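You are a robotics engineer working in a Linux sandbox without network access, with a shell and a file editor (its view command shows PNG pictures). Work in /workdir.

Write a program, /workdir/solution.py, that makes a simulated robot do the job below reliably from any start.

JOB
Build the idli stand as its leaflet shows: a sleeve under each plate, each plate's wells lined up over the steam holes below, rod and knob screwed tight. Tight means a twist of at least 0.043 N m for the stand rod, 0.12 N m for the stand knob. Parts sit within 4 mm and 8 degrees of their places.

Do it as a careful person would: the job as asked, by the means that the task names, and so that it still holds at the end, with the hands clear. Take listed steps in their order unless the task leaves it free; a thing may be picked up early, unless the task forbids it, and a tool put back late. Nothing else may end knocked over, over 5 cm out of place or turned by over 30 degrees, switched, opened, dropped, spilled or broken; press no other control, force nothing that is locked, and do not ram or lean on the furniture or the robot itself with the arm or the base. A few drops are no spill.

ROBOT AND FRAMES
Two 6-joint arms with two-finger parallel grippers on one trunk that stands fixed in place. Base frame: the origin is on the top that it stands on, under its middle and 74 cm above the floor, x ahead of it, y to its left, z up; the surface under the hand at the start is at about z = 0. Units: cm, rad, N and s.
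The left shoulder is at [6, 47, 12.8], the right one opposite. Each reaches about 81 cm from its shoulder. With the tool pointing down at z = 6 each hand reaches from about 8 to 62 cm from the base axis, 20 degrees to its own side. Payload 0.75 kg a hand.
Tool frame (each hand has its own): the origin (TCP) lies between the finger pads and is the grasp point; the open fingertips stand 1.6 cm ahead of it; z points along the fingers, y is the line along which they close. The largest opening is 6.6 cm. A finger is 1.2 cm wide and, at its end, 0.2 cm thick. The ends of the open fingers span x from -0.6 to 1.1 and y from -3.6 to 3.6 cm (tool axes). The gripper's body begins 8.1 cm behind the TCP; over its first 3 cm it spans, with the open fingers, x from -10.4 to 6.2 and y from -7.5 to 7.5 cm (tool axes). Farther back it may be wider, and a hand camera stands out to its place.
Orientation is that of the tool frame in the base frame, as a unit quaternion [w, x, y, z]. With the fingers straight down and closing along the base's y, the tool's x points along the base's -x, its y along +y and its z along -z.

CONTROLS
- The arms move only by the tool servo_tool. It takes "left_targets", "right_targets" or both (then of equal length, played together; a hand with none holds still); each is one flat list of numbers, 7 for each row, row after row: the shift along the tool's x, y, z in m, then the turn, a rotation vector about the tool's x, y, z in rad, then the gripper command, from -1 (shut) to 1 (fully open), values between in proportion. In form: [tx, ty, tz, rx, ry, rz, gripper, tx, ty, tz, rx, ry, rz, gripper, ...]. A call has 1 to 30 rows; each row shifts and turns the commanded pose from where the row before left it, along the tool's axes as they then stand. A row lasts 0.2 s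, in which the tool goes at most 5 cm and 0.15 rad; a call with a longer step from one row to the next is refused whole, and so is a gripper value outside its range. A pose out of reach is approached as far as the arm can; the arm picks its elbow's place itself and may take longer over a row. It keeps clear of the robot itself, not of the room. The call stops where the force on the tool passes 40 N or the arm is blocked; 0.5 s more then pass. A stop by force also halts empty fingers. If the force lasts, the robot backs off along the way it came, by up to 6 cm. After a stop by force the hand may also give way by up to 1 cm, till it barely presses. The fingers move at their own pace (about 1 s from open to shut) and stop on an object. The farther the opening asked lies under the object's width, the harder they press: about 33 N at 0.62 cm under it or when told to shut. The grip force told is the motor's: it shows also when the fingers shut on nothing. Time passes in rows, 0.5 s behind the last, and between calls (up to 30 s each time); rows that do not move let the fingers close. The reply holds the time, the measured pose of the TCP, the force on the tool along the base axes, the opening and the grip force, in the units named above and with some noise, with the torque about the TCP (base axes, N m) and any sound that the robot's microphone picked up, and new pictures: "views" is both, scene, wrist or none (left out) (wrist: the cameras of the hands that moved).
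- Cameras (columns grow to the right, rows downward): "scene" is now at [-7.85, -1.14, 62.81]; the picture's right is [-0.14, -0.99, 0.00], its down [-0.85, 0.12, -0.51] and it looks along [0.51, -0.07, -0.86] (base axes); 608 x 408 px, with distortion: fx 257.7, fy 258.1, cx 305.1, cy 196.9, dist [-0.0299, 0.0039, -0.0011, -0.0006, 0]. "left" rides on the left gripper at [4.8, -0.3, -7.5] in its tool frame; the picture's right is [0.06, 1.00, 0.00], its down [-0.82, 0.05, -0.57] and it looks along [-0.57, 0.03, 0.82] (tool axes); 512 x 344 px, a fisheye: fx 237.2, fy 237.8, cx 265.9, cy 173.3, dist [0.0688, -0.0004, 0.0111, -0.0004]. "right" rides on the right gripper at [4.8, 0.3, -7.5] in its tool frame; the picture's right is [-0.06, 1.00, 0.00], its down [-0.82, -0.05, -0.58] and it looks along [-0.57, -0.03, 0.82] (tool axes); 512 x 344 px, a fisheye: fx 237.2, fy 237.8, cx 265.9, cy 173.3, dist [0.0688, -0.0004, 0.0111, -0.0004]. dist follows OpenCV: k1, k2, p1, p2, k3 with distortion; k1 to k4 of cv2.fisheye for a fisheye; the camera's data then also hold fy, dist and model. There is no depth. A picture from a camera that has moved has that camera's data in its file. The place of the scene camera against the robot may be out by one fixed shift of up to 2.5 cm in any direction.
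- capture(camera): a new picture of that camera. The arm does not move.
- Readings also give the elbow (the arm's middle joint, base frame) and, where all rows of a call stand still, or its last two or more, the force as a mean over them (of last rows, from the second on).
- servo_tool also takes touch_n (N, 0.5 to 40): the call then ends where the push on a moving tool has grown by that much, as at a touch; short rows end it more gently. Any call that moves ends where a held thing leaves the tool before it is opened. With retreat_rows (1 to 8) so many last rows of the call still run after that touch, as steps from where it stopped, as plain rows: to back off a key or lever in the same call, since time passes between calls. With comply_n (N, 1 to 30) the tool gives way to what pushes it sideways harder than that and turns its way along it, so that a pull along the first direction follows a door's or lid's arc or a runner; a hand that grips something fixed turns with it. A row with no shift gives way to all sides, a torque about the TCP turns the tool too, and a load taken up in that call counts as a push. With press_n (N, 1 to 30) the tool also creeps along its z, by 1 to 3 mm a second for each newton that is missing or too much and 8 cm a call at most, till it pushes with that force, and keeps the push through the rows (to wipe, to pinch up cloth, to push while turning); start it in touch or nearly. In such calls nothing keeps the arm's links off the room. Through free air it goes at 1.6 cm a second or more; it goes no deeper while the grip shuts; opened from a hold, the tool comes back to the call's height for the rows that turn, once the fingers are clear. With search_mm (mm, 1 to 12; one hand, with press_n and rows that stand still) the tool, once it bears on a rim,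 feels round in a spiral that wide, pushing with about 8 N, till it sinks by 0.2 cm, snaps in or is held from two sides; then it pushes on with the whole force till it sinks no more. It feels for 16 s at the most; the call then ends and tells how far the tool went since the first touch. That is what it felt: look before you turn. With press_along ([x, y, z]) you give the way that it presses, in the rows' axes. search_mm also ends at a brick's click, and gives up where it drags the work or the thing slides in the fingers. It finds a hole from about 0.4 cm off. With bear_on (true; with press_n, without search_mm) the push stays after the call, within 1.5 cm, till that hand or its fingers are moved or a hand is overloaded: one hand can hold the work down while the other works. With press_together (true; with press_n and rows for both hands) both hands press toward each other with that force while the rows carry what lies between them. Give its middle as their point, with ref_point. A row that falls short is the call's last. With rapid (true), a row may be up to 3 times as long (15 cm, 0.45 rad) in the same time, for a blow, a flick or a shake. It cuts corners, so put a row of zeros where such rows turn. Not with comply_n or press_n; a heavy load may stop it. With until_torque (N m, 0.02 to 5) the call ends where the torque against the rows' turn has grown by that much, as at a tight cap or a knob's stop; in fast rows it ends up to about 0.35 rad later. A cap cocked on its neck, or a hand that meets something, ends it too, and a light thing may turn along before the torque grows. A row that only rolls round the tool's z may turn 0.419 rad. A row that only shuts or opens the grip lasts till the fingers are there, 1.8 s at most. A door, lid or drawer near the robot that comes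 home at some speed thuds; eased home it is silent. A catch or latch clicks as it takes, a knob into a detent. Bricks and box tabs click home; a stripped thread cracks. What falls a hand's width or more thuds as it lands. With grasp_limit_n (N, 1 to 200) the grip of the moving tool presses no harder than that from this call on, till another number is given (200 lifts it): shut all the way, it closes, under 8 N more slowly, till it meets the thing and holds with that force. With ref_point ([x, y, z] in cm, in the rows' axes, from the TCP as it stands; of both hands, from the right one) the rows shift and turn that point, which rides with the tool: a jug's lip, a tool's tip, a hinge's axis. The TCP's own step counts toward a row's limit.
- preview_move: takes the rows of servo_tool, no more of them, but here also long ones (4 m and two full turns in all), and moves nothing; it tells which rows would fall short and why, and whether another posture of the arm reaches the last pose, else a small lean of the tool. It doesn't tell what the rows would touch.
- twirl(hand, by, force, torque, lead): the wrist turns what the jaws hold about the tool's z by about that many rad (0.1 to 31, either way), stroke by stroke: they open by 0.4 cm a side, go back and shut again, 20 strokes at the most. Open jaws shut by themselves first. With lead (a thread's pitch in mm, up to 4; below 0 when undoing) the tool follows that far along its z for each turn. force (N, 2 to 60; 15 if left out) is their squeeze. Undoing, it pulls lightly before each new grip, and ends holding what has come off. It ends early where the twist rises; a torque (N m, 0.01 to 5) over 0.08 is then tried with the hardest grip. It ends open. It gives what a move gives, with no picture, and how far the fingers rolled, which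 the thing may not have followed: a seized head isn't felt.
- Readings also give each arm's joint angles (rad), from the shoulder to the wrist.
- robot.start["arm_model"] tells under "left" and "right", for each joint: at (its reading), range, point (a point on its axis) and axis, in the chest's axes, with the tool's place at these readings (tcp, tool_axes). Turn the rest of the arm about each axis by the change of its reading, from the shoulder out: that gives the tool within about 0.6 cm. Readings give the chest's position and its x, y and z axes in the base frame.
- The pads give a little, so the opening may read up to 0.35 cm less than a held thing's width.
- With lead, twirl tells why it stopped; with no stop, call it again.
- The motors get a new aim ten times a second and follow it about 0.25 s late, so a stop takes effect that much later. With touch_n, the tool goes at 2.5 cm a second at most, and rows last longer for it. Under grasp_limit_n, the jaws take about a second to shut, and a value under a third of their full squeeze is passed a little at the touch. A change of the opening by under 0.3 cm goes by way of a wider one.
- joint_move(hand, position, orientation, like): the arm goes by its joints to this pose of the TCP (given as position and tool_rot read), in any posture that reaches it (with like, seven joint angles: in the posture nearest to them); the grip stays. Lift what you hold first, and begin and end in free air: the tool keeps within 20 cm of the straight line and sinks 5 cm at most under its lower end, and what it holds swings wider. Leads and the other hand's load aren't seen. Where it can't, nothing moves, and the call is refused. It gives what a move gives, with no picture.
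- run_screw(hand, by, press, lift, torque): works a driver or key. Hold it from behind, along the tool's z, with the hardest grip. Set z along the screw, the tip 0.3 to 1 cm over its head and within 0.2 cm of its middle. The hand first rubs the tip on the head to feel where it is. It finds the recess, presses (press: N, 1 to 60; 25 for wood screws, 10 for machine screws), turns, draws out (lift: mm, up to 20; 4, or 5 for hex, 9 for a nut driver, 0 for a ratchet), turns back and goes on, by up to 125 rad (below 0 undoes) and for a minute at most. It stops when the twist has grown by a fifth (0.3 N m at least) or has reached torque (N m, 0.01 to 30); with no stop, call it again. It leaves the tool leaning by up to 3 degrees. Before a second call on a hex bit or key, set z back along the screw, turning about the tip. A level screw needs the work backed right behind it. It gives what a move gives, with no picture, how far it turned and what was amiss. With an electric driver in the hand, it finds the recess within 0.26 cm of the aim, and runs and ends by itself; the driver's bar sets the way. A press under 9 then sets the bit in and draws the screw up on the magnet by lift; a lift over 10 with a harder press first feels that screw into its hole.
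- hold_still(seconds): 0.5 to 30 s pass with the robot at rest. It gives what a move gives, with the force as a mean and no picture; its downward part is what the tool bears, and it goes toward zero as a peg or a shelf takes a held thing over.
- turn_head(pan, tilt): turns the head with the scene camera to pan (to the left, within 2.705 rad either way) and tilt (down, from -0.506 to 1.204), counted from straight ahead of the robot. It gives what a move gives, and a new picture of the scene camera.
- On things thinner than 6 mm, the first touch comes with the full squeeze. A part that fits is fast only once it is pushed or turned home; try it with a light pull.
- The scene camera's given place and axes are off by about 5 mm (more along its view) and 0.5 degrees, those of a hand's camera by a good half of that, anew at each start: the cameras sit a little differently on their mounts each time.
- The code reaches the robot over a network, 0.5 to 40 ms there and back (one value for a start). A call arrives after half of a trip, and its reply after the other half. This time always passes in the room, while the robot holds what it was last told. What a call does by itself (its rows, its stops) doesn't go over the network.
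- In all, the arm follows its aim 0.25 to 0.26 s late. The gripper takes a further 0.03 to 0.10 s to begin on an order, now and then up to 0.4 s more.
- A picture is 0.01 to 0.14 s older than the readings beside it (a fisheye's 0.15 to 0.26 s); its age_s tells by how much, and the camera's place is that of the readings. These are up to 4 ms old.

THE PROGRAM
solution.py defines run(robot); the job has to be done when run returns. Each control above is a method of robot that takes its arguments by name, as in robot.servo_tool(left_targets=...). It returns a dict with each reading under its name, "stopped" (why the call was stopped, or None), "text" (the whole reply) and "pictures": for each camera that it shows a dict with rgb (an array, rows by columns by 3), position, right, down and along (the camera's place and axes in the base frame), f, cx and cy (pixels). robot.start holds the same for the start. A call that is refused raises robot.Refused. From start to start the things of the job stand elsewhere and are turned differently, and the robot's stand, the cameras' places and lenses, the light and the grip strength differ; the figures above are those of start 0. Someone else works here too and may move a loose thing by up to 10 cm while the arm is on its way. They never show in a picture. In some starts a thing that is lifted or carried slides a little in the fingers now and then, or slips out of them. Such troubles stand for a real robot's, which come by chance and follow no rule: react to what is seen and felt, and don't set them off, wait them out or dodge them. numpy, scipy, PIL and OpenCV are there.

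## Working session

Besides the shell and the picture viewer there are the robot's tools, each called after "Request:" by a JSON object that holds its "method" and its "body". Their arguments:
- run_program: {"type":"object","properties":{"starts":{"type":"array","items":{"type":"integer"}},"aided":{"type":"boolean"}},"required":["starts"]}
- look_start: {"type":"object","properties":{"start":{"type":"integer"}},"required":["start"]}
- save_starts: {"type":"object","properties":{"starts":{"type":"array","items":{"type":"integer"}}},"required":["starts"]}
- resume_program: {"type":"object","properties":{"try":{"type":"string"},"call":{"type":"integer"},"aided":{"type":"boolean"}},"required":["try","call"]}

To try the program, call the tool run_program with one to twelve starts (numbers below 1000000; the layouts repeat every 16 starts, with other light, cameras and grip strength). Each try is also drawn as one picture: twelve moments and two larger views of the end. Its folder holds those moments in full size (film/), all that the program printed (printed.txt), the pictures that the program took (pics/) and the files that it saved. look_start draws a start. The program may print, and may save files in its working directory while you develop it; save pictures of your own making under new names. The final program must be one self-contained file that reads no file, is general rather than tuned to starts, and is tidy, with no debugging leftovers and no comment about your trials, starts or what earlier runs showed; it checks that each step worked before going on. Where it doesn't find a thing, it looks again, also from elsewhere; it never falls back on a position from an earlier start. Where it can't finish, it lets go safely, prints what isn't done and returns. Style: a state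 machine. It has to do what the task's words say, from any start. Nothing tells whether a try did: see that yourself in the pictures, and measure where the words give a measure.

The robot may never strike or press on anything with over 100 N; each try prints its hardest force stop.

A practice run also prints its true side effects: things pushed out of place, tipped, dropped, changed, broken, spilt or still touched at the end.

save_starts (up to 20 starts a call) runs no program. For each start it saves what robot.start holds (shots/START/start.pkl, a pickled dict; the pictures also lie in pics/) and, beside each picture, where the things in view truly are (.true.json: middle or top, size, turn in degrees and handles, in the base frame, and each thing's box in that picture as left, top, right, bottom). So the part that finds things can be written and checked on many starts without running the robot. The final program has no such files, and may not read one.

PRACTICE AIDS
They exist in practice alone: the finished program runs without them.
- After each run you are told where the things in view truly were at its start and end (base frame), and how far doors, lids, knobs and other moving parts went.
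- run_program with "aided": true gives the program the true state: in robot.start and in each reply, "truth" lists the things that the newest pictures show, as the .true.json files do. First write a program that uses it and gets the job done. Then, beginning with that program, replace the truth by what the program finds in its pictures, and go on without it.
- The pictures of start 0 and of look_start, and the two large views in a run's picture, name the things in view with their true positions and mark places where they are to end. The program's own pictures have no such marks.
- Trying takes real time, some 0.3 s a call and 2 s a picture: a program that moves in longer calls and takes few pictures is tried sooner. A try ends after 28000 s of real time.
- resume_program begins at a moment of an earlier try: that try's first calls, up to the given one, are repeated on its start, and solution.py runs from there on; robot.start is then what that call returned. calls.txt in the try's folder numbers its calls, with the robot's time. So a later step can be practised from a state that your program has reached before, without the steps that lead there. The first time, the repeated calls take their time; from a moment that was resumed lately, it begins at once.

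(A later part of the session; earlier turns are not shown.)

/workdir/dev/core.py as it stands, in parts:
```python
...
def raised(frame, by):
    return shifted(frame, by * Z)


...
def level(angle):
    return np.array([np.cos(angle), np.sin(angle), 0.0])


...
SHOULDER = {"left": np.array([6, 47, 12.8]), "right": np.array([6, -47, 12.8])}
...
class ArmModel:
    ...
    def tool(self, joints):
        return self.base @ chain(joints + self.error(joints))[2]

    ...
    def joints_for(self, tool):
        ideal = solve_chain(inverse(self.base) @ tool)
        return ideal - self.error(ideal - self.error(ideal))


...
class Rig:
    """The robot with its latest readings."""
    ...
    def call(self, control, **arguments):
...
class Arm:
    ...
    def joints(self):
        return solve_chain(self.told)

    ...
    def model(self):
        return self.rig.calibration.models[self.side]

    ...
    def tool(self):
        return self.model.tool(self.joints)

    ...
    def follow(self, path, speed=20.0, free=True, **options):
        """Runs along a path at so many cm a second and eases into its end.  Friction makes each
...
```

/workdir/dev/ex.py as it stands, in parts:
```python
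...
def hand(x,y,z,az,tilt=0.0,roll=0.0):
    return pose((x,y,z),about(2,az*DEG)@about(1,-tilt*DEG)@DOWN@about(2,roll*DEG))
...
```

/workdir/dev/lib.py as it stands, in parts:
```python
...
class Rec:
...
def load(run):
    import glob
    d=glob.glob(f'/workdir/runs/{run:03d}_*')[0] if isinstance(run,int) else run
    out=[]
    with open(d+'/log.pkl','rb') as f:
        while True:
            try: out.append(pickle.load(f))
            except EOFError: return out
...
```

```bash
cd /workdir && cat src/30_model.py src/40_parts.py src/45_finding.py
```

```text
# ------------------------------------------------------------------------------ arm geometry

UPPER_ARM, FOREARM, HAND = np.hypot(30, 6), 30.0, 19.97
ELBOW_BEND = np.arctan2(6, 30)
DOWN = np.diag([-1.0, 1.0, -1.0])
WRIST_TO_TOOL = about(1, -np.pi / 2) @ DOWN
SHOULDER = {"left": np.array([6, 47, 12.8]), "right": np.array([6, -47, 12.8])}
JOINT_SIGN = {"left": np.array([-1, 1, 1, -1, 1, -1]), "right": np.ones(6)}
JOINT_LOW = np.array([-2.9, -1.7, 0.42, -2.6, 0.2, -2.9])
JOINT_HIGH = np.array([2.9, 1.15, 2.9, 2.6, 2.05, 2.9])
CAMERA_MOUNT = {"left": nudge([-0.490, -0.461, 1.459, 4.74, -0.31, -7.45]),
                "right": nudge([-0.468, -0.498, 1.575, 4.74, 0.30, -7.45])}
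FULL_OPENING = 6.6


def chain(joints):
    """Elbow, wrist, tool pose and joint axes of an ideal arm whose shoulder is the origin."""
    q = np.moveaxis(np.asarray(joints, float), -1, 0)
    waist = about(2, q[0])
    elbow = (waist @ about(1, q[1] + ELBOW_BEND - np.pi / 2))[..., 0] * UPPER_ARM
    forearm = waist @ about(1, q[1] + q[2] - np.pi / 2) @ about(0, q[3])
    wrist = elbow + forearm[..., 0] * FOREARM
    hand = forearm @ about(1, q[4]) @ about(0, q[5])
    axes = [waist[..., 2], waist[..., 1], waist[..., 1], forearm[..., 0], forearm[..., 1], hand[..., 0]]
    return elbow, wrist, pose(wrist + hand[..., 0] * HAND, hand @ WRIST_TO_TOOL), np.stack(axes, -2)


def solve_chain(tool):
    """The joints of the ideal arm for a tool pose; not a number where it is out of reach."""
    wrist = tool[..., :3, 3] - tool[..., :3, 2] * HAND
    reach = norm(wrist, axis=-1)
    cosine = (reach ** 2 - UPPER_ARM ** 2 - FOREARM ** 2) / (2 * UPPER_ARM * FOREARM)
    bend = np.where(cosine < 1, np.arccos(np.clip(cosine, -1, 1)), np.nan)
    rise = np.arcsin(wrist[..., 2] / reach) + np.arctan2(FOREARM * np.sin(bend),
                                                         UPPER_ARM + FOREARM * np.cos(bend))
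    waist = np.arctan2(wrist[..., 1], wrist[..., 0])
    forearm = about(2, waist) @ about(1, bend - rise)
    m = np.swapaxes(forearm, -1, -2) @ tool[..., :3, :3] @ WRIST_TO_TOOL.T
    return np.stack([waist, np.pi / 2 - ELBOW_BEND - rise, bend + ELBOW_BEND,
                     np.arctan2(m[..., 1, 0], -m[..., 2, 0]), np.arccos(np.clip(m[..., 0, 0], -1, 1)),
                     np.arctan2(m[..., 0, 1], m[..., 0, 2])], -1)


def weight_on(joints):
    """Roughly the torque (N m) that the arm's own weight puts on each joint."""
    elbow, wrist, tool, axes = chain(joints)
    hand = 0.8 * 0.4 * (tool[..., :3, 3] - wrist)
    forearm = hand + (0.8 + 0.3) * (wrist - elbow)
    whole = forearm + (0.8 + 0.6 + 0.25) * elbow
    levers = np.stack([whole, whole, forearm, hand, hand, hand], -2)
    return 0.0981 * (np.cross(levers, -Z) * axes).sum(-1)


def within_range(joints):
    return ((joints > JOINT_LOW) & (joints < JOINT_HIGH)).all(-1)


class ArmModel:
    """Where tool and camera truly are for given readings.  Its numbers are the joints' offsets
    (6), their give under load (6), the error of the arm's base (6) and of the camera's mount (6)."""

    SPREAD = np.r_[np.array([1.5, 1.2, 1.2, 4, 1.5, 3, 0.01, 0.12, 0.2, 0.7, 0.7, 0.01,
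                             0.3, 0.3, 0.3]) * DEG, 0.5, 0.5, 0.4, [0.3 * DEG] * 3, [0.3] * 3]

    def __init__(self, side, numbers=np.zeros(24)):
        self.side, self.numbers = side, numbers
        self.base = shifted(nudge(numbers[12:18]), SHOULDER[side])
        self.mount = CAMERA_MOUNT[side] @ nudge(numbers[18:])

    def error(self, joints):
        return self.numbers[:6] + self.numbers[6:12] * weight_on(joints)

    def tool(self, joints):
        return self.base @ chain(joints + self.error(joints))[2]

    def camera(self, joints):
        return self.tool(joints) @ self.mount

    def joints_for(self, tool):
        ideal = solve_chain(inverse(self.base) @ tool)
        return ideal - self.error(ideal - self.error(ideal))


# ----------------------------------------------------------------------- the shapes of things
# Each part's frame lies in the middle of its underside, with z up along its hole.

PLATE_RADIUS, PLATE_HEIGHT, PLATE_FLOOR, PLATE_WALL, PLATE_HOLE = 6.98, 2.4, 1.52, 0.27, 0.505
WELL_OFFSET, WELL_RADIUS, WELL_STEP = 3.85, 2.55, 120 * DEG
WELLS = [WELL_OFFSET * level(i * WELL_STEP) + PLATE_FLOOR * Z for i in range(3)]
FOOT_RADIUS, FOOT_RIM, FOOT_FLOOR, FOOT_WALL = 5.8, 1.13, 0.38, 0.3
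BOSS_RADIUS, BOSS_TOP, BOSS_HOLE = 1.32, 1.8, 0.36
SLEEVE_RADIUS, SLEEVE_HEIGHT, SLEEVE_HOLE = 1.1, 2.8, 0.4
ROD_RADIUS, ROD_LENGTH, THREAD_RADIUS, TIP_LENGTH, STUB_LENGTH = 0.4, 21.1, 0.3, 1.2, 1.2
KNOB_RADIUS, KNOB_HEIGHT, KNOB_BRIM, NECK_RADIUS, NECK_HEIGHT = 1.5, 3.2, 2.9, 0.9, 1.8
BOARD, SOCKET, SOCKET_RADIUS, SOCKET_TOP = np.array([9.25, 4.2, 1.0]), np.array([-7.1, 0, 0]), 1.25, 4.0
PEGS, PEG_RADIUS, PEG_TOP = list(itertools.product((-2.5, 2.2, 6.9), (-2.35, 2.35))), 0.35, 2.4
LEAFLET_WIDTH, LEAFLET_LENGTH, LEAFLET_LEAN = 42.0, 31.5, 29 * DEG


def plate_outline(eye):
    floor = np.vstack([circle(well, WELL_RADIUS, 40, BRIGHT) for well in WELLS]
                      + [circle(PLATE_FLOOR * Z, PLATE_HOLE, 12, DARK)])
    return np.vstack([floor[behind(eye, floor, PLATE_HEIGHT, PLATE_RADIUS - PLATE_WALL - 0.2)],
                      far_arc(eye, PLATE_HEIGHT, PLATE_RADIUS, 36, BRIGHT, 2.8)])


def boss_outline(eye):
    return np.vstack([circle(BOSS_TOP * Z, BOSS_RADIUS, 24, EITHER),
                      limbs(eye, BOSS_RADIUS, FOOT_FLOOR + 0.2, BOSS_TOP - 0.2, 4, EITHER),
                      near_arc(eye, FOOT_FLOOR, BOSS_RADIUS, 8, EITHER)])


def foot_outline(eye):
    return np.vstack([circle(FOOT_RIM * Z, FOOT_RADIUS, 72, BRIGHT), boss_outline(eye)])


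def sleeve_outline(eye):
    outline = [barrel(eye, SLEEVE_RADIUS, 0, SLEEVE_HEIGHT, 10, EITHER)]
    end = np.clip(eye[2], 0, SLEEVE_HEIGHT)
    if abs(eye[2] - end) > 0.15 * norm(eye):
        outline += [near_arc(eye, end, SLEEVE_RADIUS, 10, EITHER), circle(end * Z, SLEEVE_HOLE, 14, DARK)]
    return np.vstack(outline)


def knob_outline(eye):
    head = barrel(eye, KNOB_RADIUS, NECK_HEIGHT, KNOB_BRIM, 12, DARK)
    neck = barrel(eye, NECK_RADIUS, 0, NECK_HEIGHT, 8, DARK)
    neck = neck[(neck[:, 2] < NECK_HEIGHT) & ~behind(eye, neck, NECK_HEIGHT, KNOB_RADIUS + 0.1)]
    return np.vstack([head, neck])


def stub_outline(eye, shaft=2.5):
    """The upper end of the rod with so much of its shaft; the frame lies in its top."""
    return np.vstack([far_arc(eye, -0.02, THREAD_RADIUS - 0.06, 8, EITHER),
                      limbs(eye, THREAD_RADIUS, -0.85, -0.15, 8, EITHER),
                      near_arc(eye, -STUB_LENGTH - 0.05, ROD_RADIUS, 5 * (shaft > 0), EITHER),
                      limbs(eye, ROD_RADIUS, -STUB_LENGTH - shaft, -STUB_LENGTH - 0.1, int(4 * shaft), EITHER)])


def tip_outline(eye, shaft=4.0):
    """The lower end of the rod with so much of its shaft."""
    return np.vstack([limbs(eye, THREAD_RADIUS, 0.1, TIP_LENGTH - 0.35, 6, EITHER),
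                      near_arc(eye, 0.03, THREAD_RADIUS - 0.02, 8, EITHER),
                      near_arc(eye, TIP_LENGTH, ROD_RADIUS - 0.02, 5, EITHER),
                      limbs(eye, ROD_RADIUS, TIP_LENGTH + 0.1, TIP_LENGTH + shaft, int(4 * shaft), EITHER)])


def board_outline(eye):
    corners = [BOARD * (i, j, 1) for i, j in ((1, 1), (-1, 1), (-1, -1), (1, -1))]
    return np.vstack([line(a, b, unit((a + b) * (1, 1, 0)), int(2 * norm(b - a)), BRIGHT)
                      for a, b in zip(corners, corners[1:] + corners[:1])])


def socket_outline(eye):
    return np.vstack([barrel(eye, SOCKET_RADIUS, BOARD[2], SOCKET_TOP, 10, EITHER),
                      near_arc(eye, SOCKET_TOP, SOCKET_RADIUS, 10, BRIGHT)])


def leaflet_outline(eye):
    left, up = LEAFLET_WIDTH / 2 * Y + 0.3 * Z, 0.7 * LEAFLET_LENGTH * about(1, LEAFLET_LEAN) @ Z
    right = left * (1, -1, 1)
    return np.vstack([line(left, right, -Z, 40, BRIGHT), line(left, left + up, Y, 20, BRIGHT),
                      line(right, right + up, -Y, 20, BRIGHT)])


def finger_outline(opening):
    """The edges of the fingertips that the hand's camera sees, in the tool's frame."""
    edges = []
    for side in (-1, 1):
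        y = opening / 2 - 0.01
        edges += [line((-0.101, side * (y + 0.014), 1.4), (-1.56, side * (y + 0.35), -3.4), -X, 20, DARK),
                  line((0.11, side * y, 1.6), (0.76, side * y, 1.6), Z, 8, DARK),
                  line((1.017, side * (y + 0.19), 1.3), (1.701, side * (y + 1.06), -1.6), X, 14, DARK)]
    return np.vstack(edges)


def finger_hulls(opening):
    """Convex bodies, in the tool's frame, that together cover the fingers in the hand's picture."""
    hulls = []
    for side in (-1, 1):
        def section(z, back, front, inner, outer):
            return [(x, side * (opening / 2 + y), z) for x in (back, front) for y in (inner, outer)]
        tip, waist = section(1.6, -0.05, 0.95, 0, 0.2), section(-2.0, -1.15, 1.85, 0.2, 1.6)
        root = section(-6.9, -2.6, 3.2, 0.5, 4.4)
        hulls += [np.array(tip + waist), np.array(waist + root)]
    return hulls


# ------------------------------------------------------------------------------ finding things

def likeness(picture, known, template, mask):
    """Normalised correlation of a template, centred on each point, over the known points only."""
    def summed(values, weights):
        return cv2.filter2D(values.astype(np.float32), -1, weights.astype(np.float32),
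                            borderType=cv2.BORDER_CONSTANT)
    picture = (picture - picture[known].mean()) * known
    count = np.maximum(summed(known, mask), 1)
    mean, level_of = summed(picture, mask) / count, summed(known, template * mask) / count
    joint = summed(picture, template * mask) / count - mean * level_of
    spread = np.maximum(summed(picture ** 2, mask) / count - mean ** 2, 0) + 100
    own = np.maximum(summed(known, template ** 2 * mask) / count - level_of ** 2, 0) + 0.01
    return joint / np.sqrt(spread * own) * np.minimum(1, count / mask.sum() / 0.7)


def peaks(score, least, spacing, most):
    """Rows and columns of the highest points of a map that lie some pixels apart."""
    score = score.astype(np.float32)
    for _ in range(most):
        row, column = np.unravel_index(score.argmax(), score.shape)
        if score[row, column] < least:
            return
        yield row, column
        cv2.circle(score, (int(column), int(row)), int(spacing), -1.0, -1)


def grid_over(area, step):
    return np.arange(area[0], area[1], step), np.arange(area[2], area[3], step)


def find_plates(view, area, rough=False):
    """The plates that lie on the table within (x from, x to, y from, y to)."""
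    step = 0.4
    xs, ys = grid_over(area, step)
    picture, known = view.plan(xs, ys, standing(0, 0, PLATE_FLOOR))
    if known.sum() < 500:
        return []
    u, v = np.meshgrid(*[np.arange(-20, 21) * step] * 2, indexing="ij")
    yaws, maps = np.arange(0, WELL_STEP, 10 * DEG), []
    for yaw in yaws:
        wells = np.min([np.hypot(u - w[0], v - w[1]) for w in WELLS @ about(2, yaw).T], 0) < WELL_RADIUS
        template = np.maximum(wells, 0.25 * (np.hypot(u, v) < PLATE_RADIUS))
        maps.append(likeness(picture[..., 0], known, template, np.hypot(u, v) < 7.6))
    found, tilt = [], (4 if rough else 1) * DEG
    for row, column in peaks(np.max(maps, 0), 0.55, 9 / step, 8):
        guess = standing(xs[row], ys[column], 0, yaws[np.argmax([m[row, column] for m in maps])])
        slack = [tilt, tilt, 8 * DEG, 1, 1, 1.5 if rough else 0.3]
        fit = match(view, plate_outline, guess, slack, (8, 5, 3, 2, 1.5, 1.5))
        if fit.quality > 0.6 and fit.shown > 0.5:
            found.append(fit)
    return found
```

```bash
cd /workdir && cat src/50_calibration.py src/60_arm.py
```

```text
# -------------------------------------------------------------------------------- calibration

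def whitening(fit):
    """The matrix that turns the error of a match into independent errors of spread 1."""
    eye = inverse(fit.local)[:3, 3]
    wobble = np.block([[np.eye(3), np.zeros((3, 3))], [np.cross(np.eye(3), eye), np.eye(3)]])
    wobble = wobble * np.r_[[0.05 * DEG] * 3, [0.02] * 3]
    spread = np.linalg.inv(fit.weight + 1e-3 * np.eye(6)) + wobble @ wobble.T
    return np.linalg.cholesky(np.linalg.inv(spread)).T


class Calibration:
    """Fits the models of both arms and the scene camera's pose to sightings of plates."""

    SCENE_SPREAD = np.r_[[0.6 * DEG] * 3, [1.5] * 3]

    def __init__(self):
        self.models = {side: ArmModel(side) for side in SHOULDER}
        self.scene = np.zeros(6)
        self.marks = []          # x, y and turn of each plate
        self.sightings = []      # camera, joints or told pose, plate, its pose in the camera, whitening
        self.fingers = []        # side, pose of the tool in the camera, whitening

    def scene_pose(self, told, numbers=None):
        numbers = self.scene if numbers is None else numbers
        return pose(told[..., :3, 3] + numbers[3:], turn(numbers[:3]) @ told[..., :3, :3])

    def add_fingers(self, side, fit):
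        self.fingers.append((side, fit.local, whitening(fit)))

    def add_plate(self, fit, tolerance):
        """Notes a sighting as one of the nearest known plate, or else of a new one."""
        place, yaw = fit.pose[:3, 3], heading(fit.pose[:, 0])
        gaps = [apart(place, mark) + 7 * abs(wrap(yaw - mark[2], WELL_STEP)) for mark in self.marks]
        if not gaps or min(gaps) > tolerance:
            self.marks.append(np.array([place[0], place[1], yaw]))
            gaps.append(0)
        index = int(np.argmin(gaps))
        spin = standing(0, 0, 0, WELL_STEP * round((self.marks[index][2] - yaw) / WELL_STEP))
        view = fit.view
        self.sightings.append((view.arm, view.told if view.arm is None else view.joints, index,
                               fit.local @ spin, whitening(fit) @ np.kron(np.eye(2), spin[:3, :3])))

    def solve(self):
        """Returns by how many spreads each sighting still misses."""
        cameras = ["left", "right", None]
        groups = [[np.array(column) for column in zip(*[s[1:] for s in self.sightings if s[0] == name])]
                  for name in cameras]
        spread = np.r_[ArmModel.SPREAD, ArmModel.SPREAD, self.SCENE_SPREAD]

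        def unpack(numbers):
            own = numbers[:54] * spread
            return ({"left": ArmModel("left", own[:24]), "right": ArmModel("right", own[24:48])},
                    own[48:], numbers[54:].reshape(-1, 3))

        def misses(numbers):
            models, scene, marks = unpack(numbers)
            plates, out = pose(marks * [1, 1, 0], about(2, marks[:, 2])), []
            for name, group in zip(cameras, groups):
                if group:
                    state, index, local, white = group
                    camera = models[name].camera(state) if name else self.scene_pose(state, scene)
                    out.append((white @ nudge_of(inverse(camera @ local) @ plates[index])[..., None])[..., 0])
            out += [[white @ nudge_of(inverse(models[side].mount @ local))]
                    for side, local, white in self.fingers]
            return np.vstack(out)

        def residuals(numbers, softness):
            miss = misses(numbers)
            size = (miss ** 2).sum(1, keepdims=True) / softness ** 2 + 1e-12
            return np.r_[(miss * np.sqrt(np.log1p(size) / size)).ravel(), numbers[:54]]

        numbers = np.r_[np.r_[self.models["left"].numbers, self.models["right"].numbers, self.scene] / spread,
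                        np.ravel(self.marks)]
        for softness in (40, 4):
            numbers = least_squares(residuals, numbers, args=(softness,), x_scale="jac",
                                    ftol=1e-4, max_nfev=12).x
        self.models, self.scene, marks = unpack(numbers)
        self.marks = list(marks)
        return norm(misses(numbers), axis=1)


# --------------------------------------------------------------------------------------- arms

class Trouble(Exception):
    """A step did not go as planned."""


class Rig:
    """The robot with its latest readings."""

    def __init__(self, robot):
        self.robot, self.reading = robot, robot.start
        self.calibration = Calibration()
        self.arms = {side: Arm(self, side) for side in SHOULDER}

    def call(self, control, **arguments):
        try:
            reply = getattr(self.robot, control)(**arguments)
        except self.robot.Refused as refusal:
            raise Trouble(f"{control} was refused: {refusal}") from refusal
        if "left_position" in reply:
            self.reading = reply
        return reply

    def scene_view(self):
        view = View(self.call("capture", camera="scene")["pictures"]["scene"])
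        view.pose = self.calibration.scene_pose(view.told)
        return view


class Arm:
    """Moves one arm.  A path is a list of joint readings that the arm is to pass."""

    PLAY = np.array([0.003, 0.010, 0.009, 0.003, 0.005, 0.003])

    def __init__(self, rig, side):
        self.rig, self.side = rig, side
        self.aim = self.told            # the commanded pose, seen from the shoulder
        self.bias = np.zeros(6)         # lead of the command over a joint that friction does not hold
        self.grip = 1.0

    def read(self, name):
        return self.rig.reading[f"{self.side}_{name}"]

    @property
    def told(self):
        return pose(self.read("position") - SHOULDER[self.side],
                    Rotation.from_quat(np.roll(self.read("tool_rot"), -1)).as_matrix())

    @property
    def joints(self):
        return solve_chain(self.told)

    @property
    def model(self):
        return self.rig.calibration.models[self.side]

    @property
    def tool(self):
        return self.model.tool(self.joints)

    @property
    def opening(self):
        return self.read("grip_width")

    def view(self):
        view = View(self.rig.call("capture", camera=self.side)["pictures"][self.side])
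        view.arm, view.joints = self.side, self.joints
        view.pose = self.model.camera(view.joints)
        for hull in finger_hulls(self.opening):
            view.cover(carry(inverse(self.model.mount), hull))
        return view

    def send(self, aims, **options):
        """Commands the tool through poses, one to a row; tells whether all rows ran."""
        rows = []
        for aim in aims:
            step = nudge_of(inverse(self.aim) @ aim)
            parts = int(max(norm(step[:3]) / 0.145, norm(step[3:]) / 4.8)) + 1
            for part in range(parts):
                rows.append([*(turn(-step[:3] * part / parts) @ step[3:] / parts / 100), *(step[:3] / parts), self.grip])
            self.aim = aim
        for first in range(0, len(rows), 30):
            targets = {f"{self.side}_targets": np.ravel(rows[first:first + 30]).tolist()}
            reply = self.rig.call("servo_tool", **targets, **options)
            if reply["stopped"] or any("out of reach" in key for key in reply):
                self.forget_aim()
                return False
        return True

    def forget_aim(self):
        """After a stop the robot commands the pose that it measures."""
        self.aim, self.bias = self.told, np.zeros(6)

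    def follow(self, path, speed=20.0, free=True, **options):
        """Runs along a path at so many cm a second and eases into its end.  Friction makes each
        joint trail its command, so the command leads by as much; moves in free air teach the rest."""
        path = np.vstack([self.joints, path])
        fine = np.vstack([np.linspace(a, b, 12, endpoint=False) for a, b in zip(path, path[1:])] + [path[-1]])
        tools = chain(fine)[2]
        steps = nudge_of(inverse(tools[:-1]) @ tools[1:])
        cost = np.maximum(norm(steps[:, 3:], axis=1) / (0.2 * speed),
                          norm(steps[:, :3], axis=1) / min(0.13, 0.012 * speed))
        spent = np.r_[0, np.cumsum(cost + 1e-9)]
        pace = np.ones(int(spent[-1] + 1.9))
        pace[-2:] = [0.65, 0.25][-len(pace):]
        marks = np.r_[0, np.cumsum(pace) / pace.sum() * spent[-1]]
        rows = np.stack([np.interp(marks, spent, column) for column in fine.T], 1)
        ways = np.sign(np.diff(rows, axis=0))
        moving = np.ptp(rows, axis=0) > 0.0005
        commands = np.where(moving, rows[1:] + self.bias + ways * self.PLAY, solve_chain(self.aim))
        done = self.send(chain(commands)[2], **options)
        if done and free:
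            self.bias = self.bias + 0.6 * np.clip(path[-1] - self.joints, -0.02, 0.02) * moving
        return done

    def straight(self, goal, start=None):
        """The path along a straight line to a true pose."""
        start = self.tool if start is None else start
        way = turn_of(goal[:3, :3] @ start[:3, :3].T)
        count = int(max(norm(goal[:3, 3] - start[:3, 3]) / 1.5, norm(way) / 0.1)) + 1
        share = np.linspace(0, 1, count + 1)[1:, None]
        tools = pose(start[:3, 3] + share * (goal[:3, 3] - start[:3, 3]), turn(share * way) @ start[:3, :3])
        path = self.model.joints_for(tools)
        if np.isnan(path).any():
            raise Trouble("a pose is out of reach")
        return path

    def slide(self, goal, speed=8.0, **options):
        return self.follow(self.straight(goal), speed, **options)

    def set_opening(self, opening, **options):
        self.grip = float(np.clip(2 * opening / FULL_OPENING - 1, -1, 1))
        return self.send([self.aim], **options)
```

```bash
cd /workdir && cat dev/lib.py dev/ex.py dev/ov.py dev/planv.py dev/build.py dev/mont.py
```

```text
import numpy as np, pickle, cv2
from scipy.spatial.transform import Rotation as Rot
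np.set_printoptions(precision=3,suppress=True,linewidth=170)
def qR(q): return Rot.from_quat([q[1],q[2],q[3],q[0]]).as_matrix()
def Rq(R):
    q=Rot.from_matrix(R).as_quat(); return [float(v) for v in (q[3],q[0],q[1],q[2])]
DOWN=np.diag([-1.,1,-1])
def Rv(v): return Rot.from_rotvec(np.asarray(v,float)).as_matrix()
def Lg(R): return Rot.from_matrix(R).as_rotvec()
def Rz(a): return Rv([0,0,a])
def Ry(a): return Rv([0,a,0])
def Rx(a): return Rv([a,0,0])
def rows(p0,R0,p1,R1,g,v=4.,w=0.14):
    rv=Lg(R0.T@R1)
    n=int(max(1,np.ceil(np.linalg.norm(p1-p0)/v),np.ceil(np.linalg.norm(rv)/w)))
    out=[];R=R0
    for i in range(n):
        out.append([float(x) for x in list(R.T@(p1-p0)/n/100)+list(rv/n)+[g]])
        R=R@Rv(rv/n)
    return out
class Rec:
    def __init__(s,robot):
        s.robot=robot; s.start=robot.start; s.Refused=robot.Refused; s.f=open('log.pkl','wb'); s.n=0
        pickle.dump(('start',{},robot.start,None),s.f); s.note=None; s.last=robot.start
    def __getattr__(s,name):
        fn=getattr(s.robot,name)
        def call(**kw):
            r=fn(**kw); s.n+=1
            pickle.dump((name,kw,r,s.note),s.f); s.f.flush()
            if 'left_position' in r: s.last=r
            if r.get('truth'): s.lastt=r['truth']
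            return r
        return call
def load(run):
    import glob
    d=glob.glob(f'/workdir/runs/{run:03d}_*')[0] if isinstance(run,int) else run
    out=[]
    with open(d+'/log.pkl','rb') as f:
        while True:
            try: out.append(pickle.load(f))
            except EOFError: return out
class Arm:
    def __init__(s,rob,h):
        s.rob=rob;s.h=h;s.g=1.; s.sync()
    def sync(s): s.p,s.R=s.read()
    def read(s): return np.array(s.rob.last[s.h+'_position']),qR(s.rob.last[s.h+'_tool_rot'])
    def go(s,p=None,R=None,g=None,v=4.,w=0.14,hold=0,show=True,**kw):
        p=s.p if p is None else np.array(p,float); R=s.R if R is None else R
        if g is not None: s.g=g
        rs=rows(s.p,s.R,p,R,s.g,v,w)+[[0,0,0,0,0,0,s.g]]*hold
        s.p,s.R=p,R
        s.rob.note=(s.h,p,R)
        while rs:
            k=dict(kw)
            if len(rs)>30: k.pop('views',None)
            r=s.rob.servo_tool(**{s.h+'_targets':sum(rs[:30],[])},**k); rs=rs[30:]
            if r['stopped']: break
        pm,Rm=s.read()
        if show: print(s.rob.n,s.h[0],'aim',p.round(2),'err',(pm-p).round(2),'ang',np.degrees(Lg(Rm@R.T)).round(1),'F',r[s.h+'_contact_force'],'w',r[s.h+'_grip_width'],r[s.h+'_grip_force'],r['stopped'] or '')
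        return r
class Cam:
    def __init__(s,p):
        s.rgb=p.get('rgb'); s.p=np.array(p['position'],float)
        R=np.array([p['right'],p['down'],p['along']],float).T
        u,_,vt=np.linalg.svd(R); s.R=u@vt
        s.f=np.array([p['f'],p['fy']]); s.c=np.array([p['cx'],p['cy']]); s.k=np.array(p['dist'],float); s.fish=p['model']=='fisheye'
    def pix(s,X):
        X=np.asarray(X,float); k=s.k
        if s.fish:
            r=np.hypot(X[...,0],X[...,1])+1e-12; t=np.arctan2(r,X[...,2]); t2=t*t
            d=t*(1+t2*(k[0]+t2*(k[1]+t2*(k[2]+t2*k[3]))))
            return X[...,:2]*(d/r)[...,None]*s.f+s.c
        x=X[...,0]/X[...,2];y=X[...,1]/X[...,2];r2=x*x+y*y; a=1+r2*(k[0]+r2*(k[1]+r2*k[4]))
        return np.stack([x*a+2*k[2]*x*y+k[3]*(r2+2*x*x),y*a+k[2]*(r2+2*y*y)+2*k[3]*x*y],-1)*s.f+s.c
    def proj(s,X): return s.pix((np.asarray(X,float)-s.p)@s.R)
    def ray(s,uv):
        uv=np.asarray(uv,float); m=(uv-s.c)/s.f; k=s.k
        if s.fish:
            d=np.hypot(m[...,0],m[...,1])+1e-12; t=d.copy()
            for _ in range(12):
                t2=t*t; t=d/(1+t2*(k[0]+t2*(k[1]+t2*(k[2]+t2*k[3]))))
            return np.concatenate([m*(np.sin(t)/d)[...,None],np.cos(t)[...,None]],-1)
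        x=m.copy()
        for _ in range(8):
            x=x+m-(s.pix(np.concatenate([x,np.ones_like(x[...,:1])],-1))-s.c)/s.f
        v=np.concatenate([x,np.ones_like(x[...,:1])],-1); return v/np.linalg.norm(v,axis=-1,keepdims=True)
    def onz(s,uv,z):
        d=s.ray(uv)@s.R.T; return s.p+d*((z-s.p[2])/d[...,2])[...,None]
import sys,os,pickle; sys.path.insert(0,'/workdir/dev')
from lib import Rec
from core import *
np.set_printoptions(precision=2,suppress=True,linewidth=170)
def hand(x,y,z,az,tilt=0.0,roll=0.0):
    return pose((x,y,z),about(2,az*DEG)@about(1,-tilt*DEG)@DOWN@about(2,roll*DEG))
def truth(rig,name): return [t for t in rig.reading['truth'] if t['name']==name]
def fing(rig,arm,v):
    v2=View({**v.raw}) if False else None
def measure_fingers(rig,side):
    v=View(rig.robot.start['pictures'][side]); v.pose=CAMERA_MOUNT[side]; o=finger_outline(6.59)
    G=pose(np.array(list(itertools.product(np.arange(-.8,.81,.16),repeat=3))))
    rig.calibration.add_fingers(side,match(v,lambda e:o,G[scores(v,o,G,2).argmax()],[.005]*3+[.5]*3,(5,3,2,1.5)))
def save(rig,name): pickle.dump((rig.calibration,{s:(a.aim,a.grip,a.bias) for s,a in rig.arms.items()}),open('/workdir/dev/state_'+name+'.pkl','wb'))
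def restore(robot,name):
    rig=Rig(Rec(robot)); rig.calibration,A=pickle.load(open('/workdir/dev/state_'+name+'.pkl','rb'))
    for s,a in rig.arms.items():
        a.aim,a.grip=A[s][:2]
        if len(A[s])>2: a.bias=A[s][2]
    return rig
def jgo(arm,T,speed=20,**k): 
    q=arm.model.joints_for(T); assert np.isfinite(q).all(),T[:3,3]
    return arm.follow([q],speed,**k)
def lgo(arm,T,speed=8,**k): return arm.follow(arm.straight(T),speed,**k)
def rep(arm,T,tag=''):
    r=arm.rig.reading; t=arm.tool
    print(arm.rig.robot.n,tag,'miss',t[:3,3]-T[:3,3],turn_of(t[:3,:3]@T[:3,:3].T)/DEG,'F',arm.read('contact_force'),'w',arm.opening,arm.read('grip_force'),r['stopped'] or '')
def gauge(rig,T):
    pl=[np.array(t['centre'][:2]) for t in T if t['name']=='idli plate']; M=np.array(rig.calibration.marks)[:,:2]
    A=np.array([min(pl,key=lambda p:apart(p,m)) for m in M])
    x=least_squares(lambda x:(A@about(2,x[2])[:2,:2].T+x[:2]-M).ravel(),np.zeros(3)).x
    return standing(x[0],x[1],0,x[2])
import json
def t0(s): 
    T=json.load(open(f'/workdir/shots/{s}/pics/000_scene.true.json')); return T if isinstance(T,list) else T['things']
def show(rig,*names):
    for t in rig.robot.lastt:
        if any(n in t['name'] for n in names): print('   T',t['name'],t['centre'],t['yaw'],t['tilt'],t['foot_top_z'])
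def held(T,grip,tip=(0.44,0,0.5)):
    "tool pose with orientation of T that has the pad point at T's origin"
    return T@pose(-np.array(tip))

def extra(rig):
    ls=[l for l in rig.reading['text'].split('\n') if not l.startswith(('left_','right_','chest','head','time_s','left joints','right joints','stops so'))]
    return ' | '.join(ls)

def rimgrip(centre,r,ztip,az,tilt,side):
    "tool pose pinching a wall; lowest fingertip corner at ztip; side=+1: grip point lies left of the centre seen along az"
    T=hand(0,0,0,az,tilt); p=np.array([centre[0],centre[1],ztip])+side*r*level((az+90)*DEG)
    c=T[:3,:3]@[1.0,0,1.6]; m=T[:3,:3]@[0.6,0,1.3]
    return shifted(T,p-np.array([m[0],m[1],c[2]]))
def roll(arm,angle,dz=0,rate=.41,**k):
    n=int(abs(angle)/rate)+1
    rows=[0,0,dz/n/100,0,0,angle/n,arm.grip]*n
    r=arm.rig.call('servo_tool',**{arm.side+'_targets':rows},**k)
    arm.aim=arm.aim@pose((0,0,dz),about(2,angle))
    if r['stopped']: arm.forget_aim()
    return r
def tr(rig,n,near=None):
    c=[t for t in rig.robot.lastt if n in t['name']]
    if not c: return None
    return c[0] if near is None else min(c,key=lambda t:norm(np.array(t['centre'])-near))
def tell(rig,n,near=None):
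    t=tr(rig,n,near); print('   T',n,*([t['centre'],t['yaw'],t['tilt'],t['foot_top_z']] if t else []))
import sys,pickle,json; sys.path.insert(0,'/workdir/dev')
from lib import load,qR
from ex import *
def toldq(r,h): return solve_chain(pose(r[h+'_position']-SHOULDER[h],qR(r[h+'_tool_rot'])))
def views(run,cal,cover=True):
    "all hand views of a run: (call, view, truth, reading)"
    L=load('/workdir/runs/'+run); last=L[0][2]; out=[]
    for i,(nm,kw,r,_) in enumerate(L):
        if 'left_position' in r: last=r
        for h,p in r.get('pictures',{}).items():
            if h=='scene' or i==0: continue
            v=View(p); v.arm=h; v.joints=toldq(last,h); m=cal.models[h]; v.pose=m.camera(v.joints); v.tool=m.tool(v.joints); v.opening=last[h+'_grip_width']
            if cover:
                for hull in finger_hulls(v.opening): v.cover(carry(inverse(m.mount),hull))
            out.append((i,v,r.get('truth'),last))
    return out
def calof(name): return pickle.load(open('/workdir/dev/state_'+name+'.pkl','rb'))[0]
class Fake: pass
def gaugeof(cal,T): f=Fake(); f.calibration=cal; return gauge(f,T)
def tile(v,centre,pts=(),half=60,size=400,label=''):
    "zoomed crop round a 3-D point with projected points, turned upright"
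    c=v.project(np.array(centre,float)); s=size/(2*half); sg=-1 if v.fisheye else 1
    M=np.array([[sg*s,0,size/2-sg*s*c[0]],[0,sg*s,size/2-sg*s*c[1]]])
    im=cv2.warpAffine(v.rgb.astype(np.uint8)[...,::-1].copy(),M,(size,size),flags=cv2.INTER_CUBIC)
    for k,P in enumerate(pts):
        if len(P)==0: continue
        P=np.asarray(P); px=v.project(P) if P.shape[1]==3 else P
        for p in px@M[:,:2].T+M[:,2]:
            if np.isfinite(p).all(): cv2.circle(im,(int(p[0]*8),int(p[1]*8)),8,[(0,0,255),(0,255,0),(0,255,255),(255,0,255),(255,255,0)][k%5],-1,cv2.LINE_AA,3)
    cv2.putText(im,str(label),(4,14),0,.45,(0,255,255),1); return im
def sheet(ims,cols,f='/workdir/pics/m.png'):
    ims=list(ims)
    while len(ims)%cols: ims.append(ims[0]*0)
    cv2.imwrite(f,np.vstack([np.hstack(ims[i:i+cols]) for i in range(0,len(ims),cols)]))
def ring(c,r,n=24): return circle(np.array(c,float),r,n,0)[:,:3]
def opts(m,shape):
    o=shape(inverse(m.local)[:3,3]); f,n,w,sh=find_edges(m.view,o,m.local,1.5); px=m.view.pixels(carry(m.local,o[:,:3]))
    ok=(w>.5)&(abs(((px-f)*n).sum(1))<.8)
    return [px[~ok&sh],px[ok]]
import sys,pickle,json; sys.path.insert(0,'/workdir/dev')
from core import *
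def scene(s):
    st=pickle.load(open(f'/workdir/shots/{s}/start.pkl','rb')); v=View(st['pictures']['scene'])
    T=json.load(open(f'/workdir/shots/{s}/pics/000_scene.true.json')); T=T if isinstance(T,list) else T['things']
    P=find_plates(v,(-5,70,-75,65),True); pl=[t for t in T if t['name']=='idli plate']
    pr=[(p,min(pl,key=lambda t:apart(t['centre'],p.pose[:3,3]))) for p in P]
    f=lambda x:np.concatenate([(lambda c:v.pixels(carry(inverse(c),[*t['centre'][:2],1.5]))-v.pixels(carry(p.local,[0,0,1.5])))(pose(v.told[:3,3]+x[3:],turn(x[:3])@v.told[:3,:3])) for p,t in pr]+[x/([.02]*3+[3]*3)])
    x=least_squares(f,np.zeros(6)).x; v.pose=pose(v.told[:3,3]+x[3:],turn(x[:3])@v.told[:3,:3]); return st,v,T
if __name__=='__main__':
  ims=[]
  for s in range(16):
    st,v,T=scene(s); xs,ys=np.arange(85,-25,-.4),np.arange(85,-90,-.4)
    im,k=v.plan(xs,ys,np.eye(4)); im=(im*k[...,None]).clip(0,255).astype(np.uint8)[...,::-1].copy()
    for x in range(-20,85,20): cv2.line(im,(0,int((85-x)/.4)),(500,int((85-x)/.4)),(0,255,255) if x==0 else (0,120,0))
    for y in range(-80,85,20): cv2.line(im,(int((85-y)/.4),0),(int((85-y)/.4),500),(0,255,255) if y==0 else (0,120,0))
    h=[t for t in T if t['name']=='sleeve holder'][0]
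    cv2.putText(im,f"{s} {h['centre'][:2]} {h['yaw']}",(4,14),0,.45,(255,0,255),1); ims.append(im)
  cv2.imwrite('/workdir/pics/m.png',np.vstack([np.hstack(ims[i:i+4]) for i in range(0,16,4)]))
import glob,sys
src=''.join(open(f).read() for f in sorted(glob.glob('/workdir/src/*.py')))
open('/workdir/dev/core.py','w').write(src.rstrip()+'\n')
if len(sys.argv)>1: open('/workdir/solution.py','w').write(src.rstrip()+'\n')
import sys,cv2,numpy as np
# usage: mont.py out cols scale [rot] files...
out,cols,sc=sys.argv[1],int(sys.argv[2]),float(sys.argv[3]); fs=sys.argv[4:]
rot=False
if fs[0]=='rot': rot=True; fs=fs[1:]
ims=[]
for f in fs:
    im=cv2.imread(f)
    if rot and 'scene' not in f: im=im[::-1,::-1].copy()
    im=cv2.resize(im,None,fx=sc,fy=sc,interpolation=cv2.INTER_CUBIC if sc>1 else cv2.INTER_AREA)
    cv2.putText(im,f.split('/')[-1][:-4],(4,14),0,0.45,(0,255,255),1); ims.append(im)
H=max(i.shape[0] for i in ims);W=max(i.shape[1] for i in ims)
ims=[cv2.copyMakeBorder(i,0,H-i.shape[0],0,W-i.shape[1],0) for i in ims]
while len(ims)%cols: ims.append(np.zeros_like(ims[0]))
cv2.imwrite(out,np.vstack([np.hstack(ims[i:i+cols]) for i in range(0,len(ims),cols)]))
```

```bash
cd /workdir && cat runs/007_start0/solution.py 2>/dev/null | head -90; ls runs; ls runs/024_start0 | head -20; ls shots/0 shots/0/pics; cat shots/1/pics/*scene.true.json | head -60
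```

```text
import sys; sys.path.insert(0,'/workdir/dev')
from ex import *
def run(robot):
    rig=Rig(Rec(robot)); cal=rig.calibration; L,R=rig.arms['left'],rig.arms['right']
    for s in SHOULDER: measure_fingers(rig,s)
    print(rig.call('preview_move',left_targets=[0,0,-0.01,0,0,0,1])['text'])
    for a,y in ((L,47),(R,-47)):
        T=hand(30,y,28,0); jgo(a,T); rep(a,T)
    p=R.told; 
    r=rig.call('joint_move',hand='right',position=[31.,-47.,28.],orientation=[0,0,1.,0],like=R.read('joint angles')); print(r['text'][:200]); print(R.read('position'),R.read('tool_rot'))
    R.aim=shifted(hand(31,-47,28,0),-SHOULDER['right'])
    r=rig.call('turn_head',pan=0.,tilt=1.0); v=View(r['pictures']['scene'])
    P=find_plates(v,(-5,70,-75,65),True)
    for p in P: cal.add_plate(p,5)
    print(np.array(cal.marks))
    for a,sg in ((L,1),(R,-1)):
        mine=sorted([m for m in cal.marks if m[1]*sg>0],key=lambda m:-abs(m[1]))[:3]
        for k,m in enumerate(mine):
            az0=heading(m[:2]-SHOULDER[a.side][:2])/DEG
            for daz,tilt,z in (((-50,50,-30)[k],(10,0,25)[k],12),((40,-40,60)[k],(25,20,5)[k],17)):
                T=hand(0,0,z,az0+daz,tilt); c=T@CAMERA_MOUNT[a.side]; d=c[:3,:3]@unit(np.array([0,-.25,1.])); hit=c[:3,3]+d*(1.5-c[2,3])/d[2]
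                T=shifted(T,[m[0]-hit[0],m[1]-hit[1],0]); q=a.model.joints_for(T)
                if not within_range(q) or (T[0,3]>38 and -20<T[1,3]<30): print('skip'); continue
                jgo(a,T); a.send([a.aim]); v=a.view(); x,y=v.eye[:2]; P=find_plates(v,(x-35,x+35,y-35,y+35),True)
                for p in P: cal.add_plate(p,7)
                e=cal.solve(); print(len(P),e.max().round(1),end='; ')
        jgo(a,hand(30,47*sg,28,0))
    print(np.array(cal.marks)); save(rig,'cal0'); print('saved at',rig.robot.n)
    for T in (hand(25,-25,22,40,30),hand(25,-25,12,40,30),hand(27,-22,12,40,30),hand(27,-22,24,40,30),hand(26.7,-22,24,40,30),hand(40,-40,10,0,0)):
        lgo(R,T); rep(R,T,'go'); n=rig.robot.n; R.settle(T); rep(R,T,'settled')
002_start1
003_start0
004_start0
004_start16
005_start12
005_start2
005_start5
005_start9
006_start0
007_start0
008_start0
009_start0
010_start0
011_start0
012_start0
013_start0
014_start0
015_start0
016_start0
017_start0
018_start0
019_start0
020_start0
021_start0
022_start0
023_start0
024_start0
calls.txt
film
film.png
log.pkl
pics
printed.txt
solution.py
shots/0:
pics
start.pkl

shots/0/pics:
000_left.json
000_left.png
000_left.true.json
000_right.json
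000_right.png
000_right.true.json
000_scene.json
000_scene.png
000_scene.true.json
{"time_s": 0.0, "things": [{"name": "idli stand foot", "centre": [23.2, -12.5, 0.9], "size": [11.6, 11.6, 1.8], "yaw": -90.0, "tilt": 0, "foot_top_z": [0.0, 1.8], "box": [292, 228, 333, 269]}, {"name": "spacer sleeve", "centre": [35.2, -2.1, 2.4], "size": [2.2, 2.2, 2.8], "yaw": -52.0, "tilt": 0, "foot_top_z": [1.0, 3.8], "box": [263, 212, 271, 223]}, {"name": "idli plate", "centre": [21.5, 9.5, 1.2], "size": [14.0, 14.0, 2.4], "yaw": -168.0, "tilt": 0, "foot_top_z": [0.0, 2.4], "box": [205, 247, 261, 301]}, {"name": "spacer sleeve", "centre": [2.9, -15.3, 1.4], "size": [2.2, 2.2, 2.8], "yaw": -32.0, "tilt": 0, "foot_top_z": [0.0, 2.8], "box": [343, 314, 355, 326]}, {"name": "idli plate", "centre": [30.2, -37.3, 1.2], "size": [14.0, 14.0, 2.4], "yaw": -44.0, "tilt": 0, "foot_top_z": [0.0, 2.4], "box": [360, 187, 407, 227]}, {"name": "spacer sleeve", "centre": [13.3, -31.7, 1.4], "size": [2.2, 2.2, 2.8], "yaw": -170.0, "tilt": 0, "foot_top_z": [0.0, 2.8], "box": [386, 255, 397, 267]}, {"name": "idli plate", "centre": [16.0, 30.8, 1.2], "size": [14.0, 14.0, 2.4], "yaw": -154.0, "tilt": 0, "foot_top_z": [0.0, 2.4], "box": [111, 286, 177, 353]}, {"name": "spacer sleeve", "centre": [45.0, -2.6, 1.0], "size": [2.2, 2.2, 2.8], "yaw": 94.0, "tilt": 90, "foot_top_z": [-0.4, 2.5], "box": [260, 190, 268, 200]}, {"name": "idli plate", "centre": [24.3, -59.6, 1.2], "size": [14.0, 14.0, 2.4], "yaw": 114.0, "tilt": 0, "foot_top_z": [0.0, 2.4], "box": [433, 186, 482, 225]}, {"name": "spacer sleeve", "centre": [24.7, -2.5, 1.4], "size": [2.2, 2.2, 2.8], "yaw": -126.0, "tilt": 0, "foot_top_z": [0.0, 2.8], "box": [271, 245, 280, 256]}, {"name": "idli plate", "centre": [41.0, 27.9, 1.2], "size": [14.0, 14.0,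 2.4], "yaw": 155.0, "tilt": 0, "foot_top_z": [0.0, 2.4], "box": [137, 205, 189, 249]}, {"name": "spacer sleeve", "centre": [35.1, -22.6, 1.4], "size": [2.2, 2.2, 2.8], "yaw": 64.0, "tilt": 0, "foot_top_z": [0.0, 2.8], "box": [329, 199, 337, 210]}, {"name": "idli plate", "centre": [52.6, -46.1, 1.2], "size": [14.0, 14.0, 2.4], "yaw": 55.0, "tilt": 0, "foot_top_z": [0.0, 2.4], "box": [358, 137, 398, 166]}, {"name": "stand rod", "centre": [38.8, -3.0, 11.6], "size": [0.8, 0.8, 21.1], "yaw": -88.0, "tilt": 1, "foot_top_z": [1.0, 22.1], "box": [260, 174, 268, 205]}, {"name": "stand knob", "centre": [5.7, -20.7, 1.6], "size": [3.0, 3.0, 3.2], "yaw": -127.0, "tilt": 0, "foot_top_z": [0.0, 3.2], "box": [359, 294, 373, 308]}, {"name": "sleeve holder", "centre": [39.3, -10.0, 2.0], "size": [18.5, 8.4, 4.0], "yaw": -88.0, "tilt": 0, "foot_top_z": [0.0, 4.0], "box": [259, 187, 323, 223]}]}
```

View /workdir/start0/pics/000_scene.png

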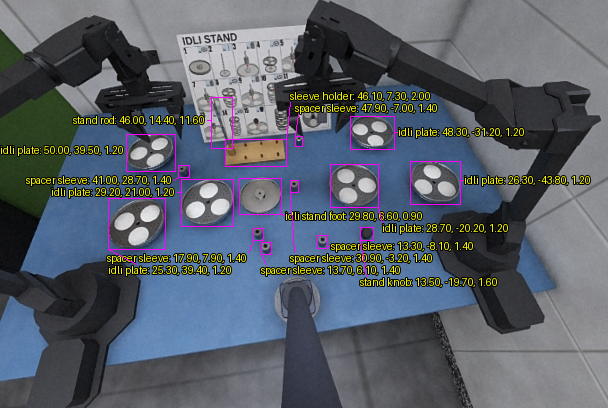

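```bash
cd /workdir && sed -i 's/^PEGS, PEG_RADIUS, PEG_TOP = .*/PEGS, PEG_RADIUS, PEG_TOP = list(itertools.product((-2.8, 2.2, 7.2), (-2.4, 2.4))), 0.35, 2.2/' src/40_parts.py && python3 dev/build.py && python3 - <<'E'
import pickle,numpy as np
for s in range(16):
    st=pickle.load(open(f'/workdir/shots/{s}/start.pkl','rb'))
    print(s,st['left_position'],st['right_position'],st['head pan, tilt'],np.round(st['left_tool_rot'],2),st['chest position'])
E
cat > solution.py <<'E'
import sys; sys.path.insert(0,'/workdir/dev')
from ex import *
def run(robot):
    rig=Rig(Rec(robot))
    for s,y in (('left',47),('right',-47)):
        a=rig.arms[s]; T=hand(30,y,30,0)
        a.follow([a.model.joints_for(raised(a.tool,30-a.tool[2,3])),a.model.joints_for(T)],24)
    r=rig.call('turn_head',pan=0.,tilt=1.0)
E
```

```text
0 [34.34, 23.75, 23.14] [27.43, -8.88, 26.43] [-0.14, 1.031] [-0.  0.  1.  0.] [-0.01, 0.0, 12.78]
1 [35.12, 2.67, 20.76] [38.93, -38.13, 24.89] [-0.271, 0.927] [-0.    0.    1.    0.01] [0.01, 0.01, 12.81]
2 [32.89, 12.6, 24.0] [30.87, -17.11, 28.79] [-0.148, 0.993] [-0.    0.    1.    0.01] [-0.02, 0.01, 12.81]
3 [28.85, -0.8, 20.81] [36.43, -33.31, 24.29] [-0.229, 1.1] [-0.    0.    1.    0.01] [-0.0, -0.0, 12.79]
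4 [33.2, 11.74, 20.92] [33.13, -11.96, 23.83] [-0.15, 0.941] [-0.    0.    1.    0.01] [-0.0, 0.01, 12.81]
5 [33.9, 9.42, 20.84] [30.78, -17.2, 23.79] [-0.239, 1.011] [-0.    0.    1.    0.01] [-0.0, -0.01, 12.8]
6 [32.44, 13.74, 20.9] [29.7, -19.09, 26.4] [-0.197, 0.929] [-0.    0.    1.    0.01] [0.0, -0.0, 12.8]
7 [36.29, 20.58, 21.02] [33.0, -12.43, 20.9] [-0.063, 1.065] [-0.  0.  1.  0.] [-0.01, -0.0, 12.78]
8 [28.78, -0.52, 20.83] [31.07, -45.25, 27.93] [-0.225, 1.124] [-0.    0.    1.    0.01] [-0.01, 0.01, 12.79]
9 [28.85, -1.29, 20.8] [35.32, -36.53, 27.85] [-0.216, 1.077] [-0.    0.    1.    0.01] [-0.01, 0.01, 12.79]
10 [31.39, 16.22, 24.04] [28.12, -6.44, 25.24] [-0.042, 1.018] [-0.    0.    1.    0.01] [0.02, 0.01, 12.79]
11 [34.4, 7.88, 24.07] [31.4, -16.33, 28.38] [-0.138, 1.068] [-0.    0.    1.    0.01] [-0.0, -0.01, 12.8]
12 [34.97, 22.71, 20.96] [35.18, -3.33, 20.81] [-0.009, 0.955] [-0.01  0.    1.    0.  ] [0.01, 0.0, 12.8]
13 [32.74, 13.14, 25.48] [32.0, -14.76, 21.02] [-0.169, 1.112] [-0.    0.    1.    0.01] [0.01, -0.01, 12.79]
14 [28.78, 0.33, 20.82] [28.41, -34.06, 28.56] [-0.307, 1.11] [-0.    0.    1.    0.01] [-0.0, -0.0, 12.8]
15 [34.11, 8.69, 20.93] [33.09, -25.52, 28.85] [-0.223, 1.035] [-0.    0.    1.    0.01] [0.01, 0.0, 12.78]
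```

```bash
cd /workdir && cat > solution.py <<'E'
import sys; sys.path.insert(0,'/workdir/dev')
from ex import *
def run(robot):
    rig=Rig(Rec(robot))
    for s,y in (('left',47),('right',-47)):
        a=rig.arms[s]; p=SHOULDER[s]+25*level(a.joints[0])
        a.follow([a.model.joints_for(hand(p[0],p[1],29,0)),a.model.joints_for(hand(31,y,29,0))],24)
    r=rig.call('turn_head',pan=0.,tilt=1.0)
E
```

```text
(no output)
```

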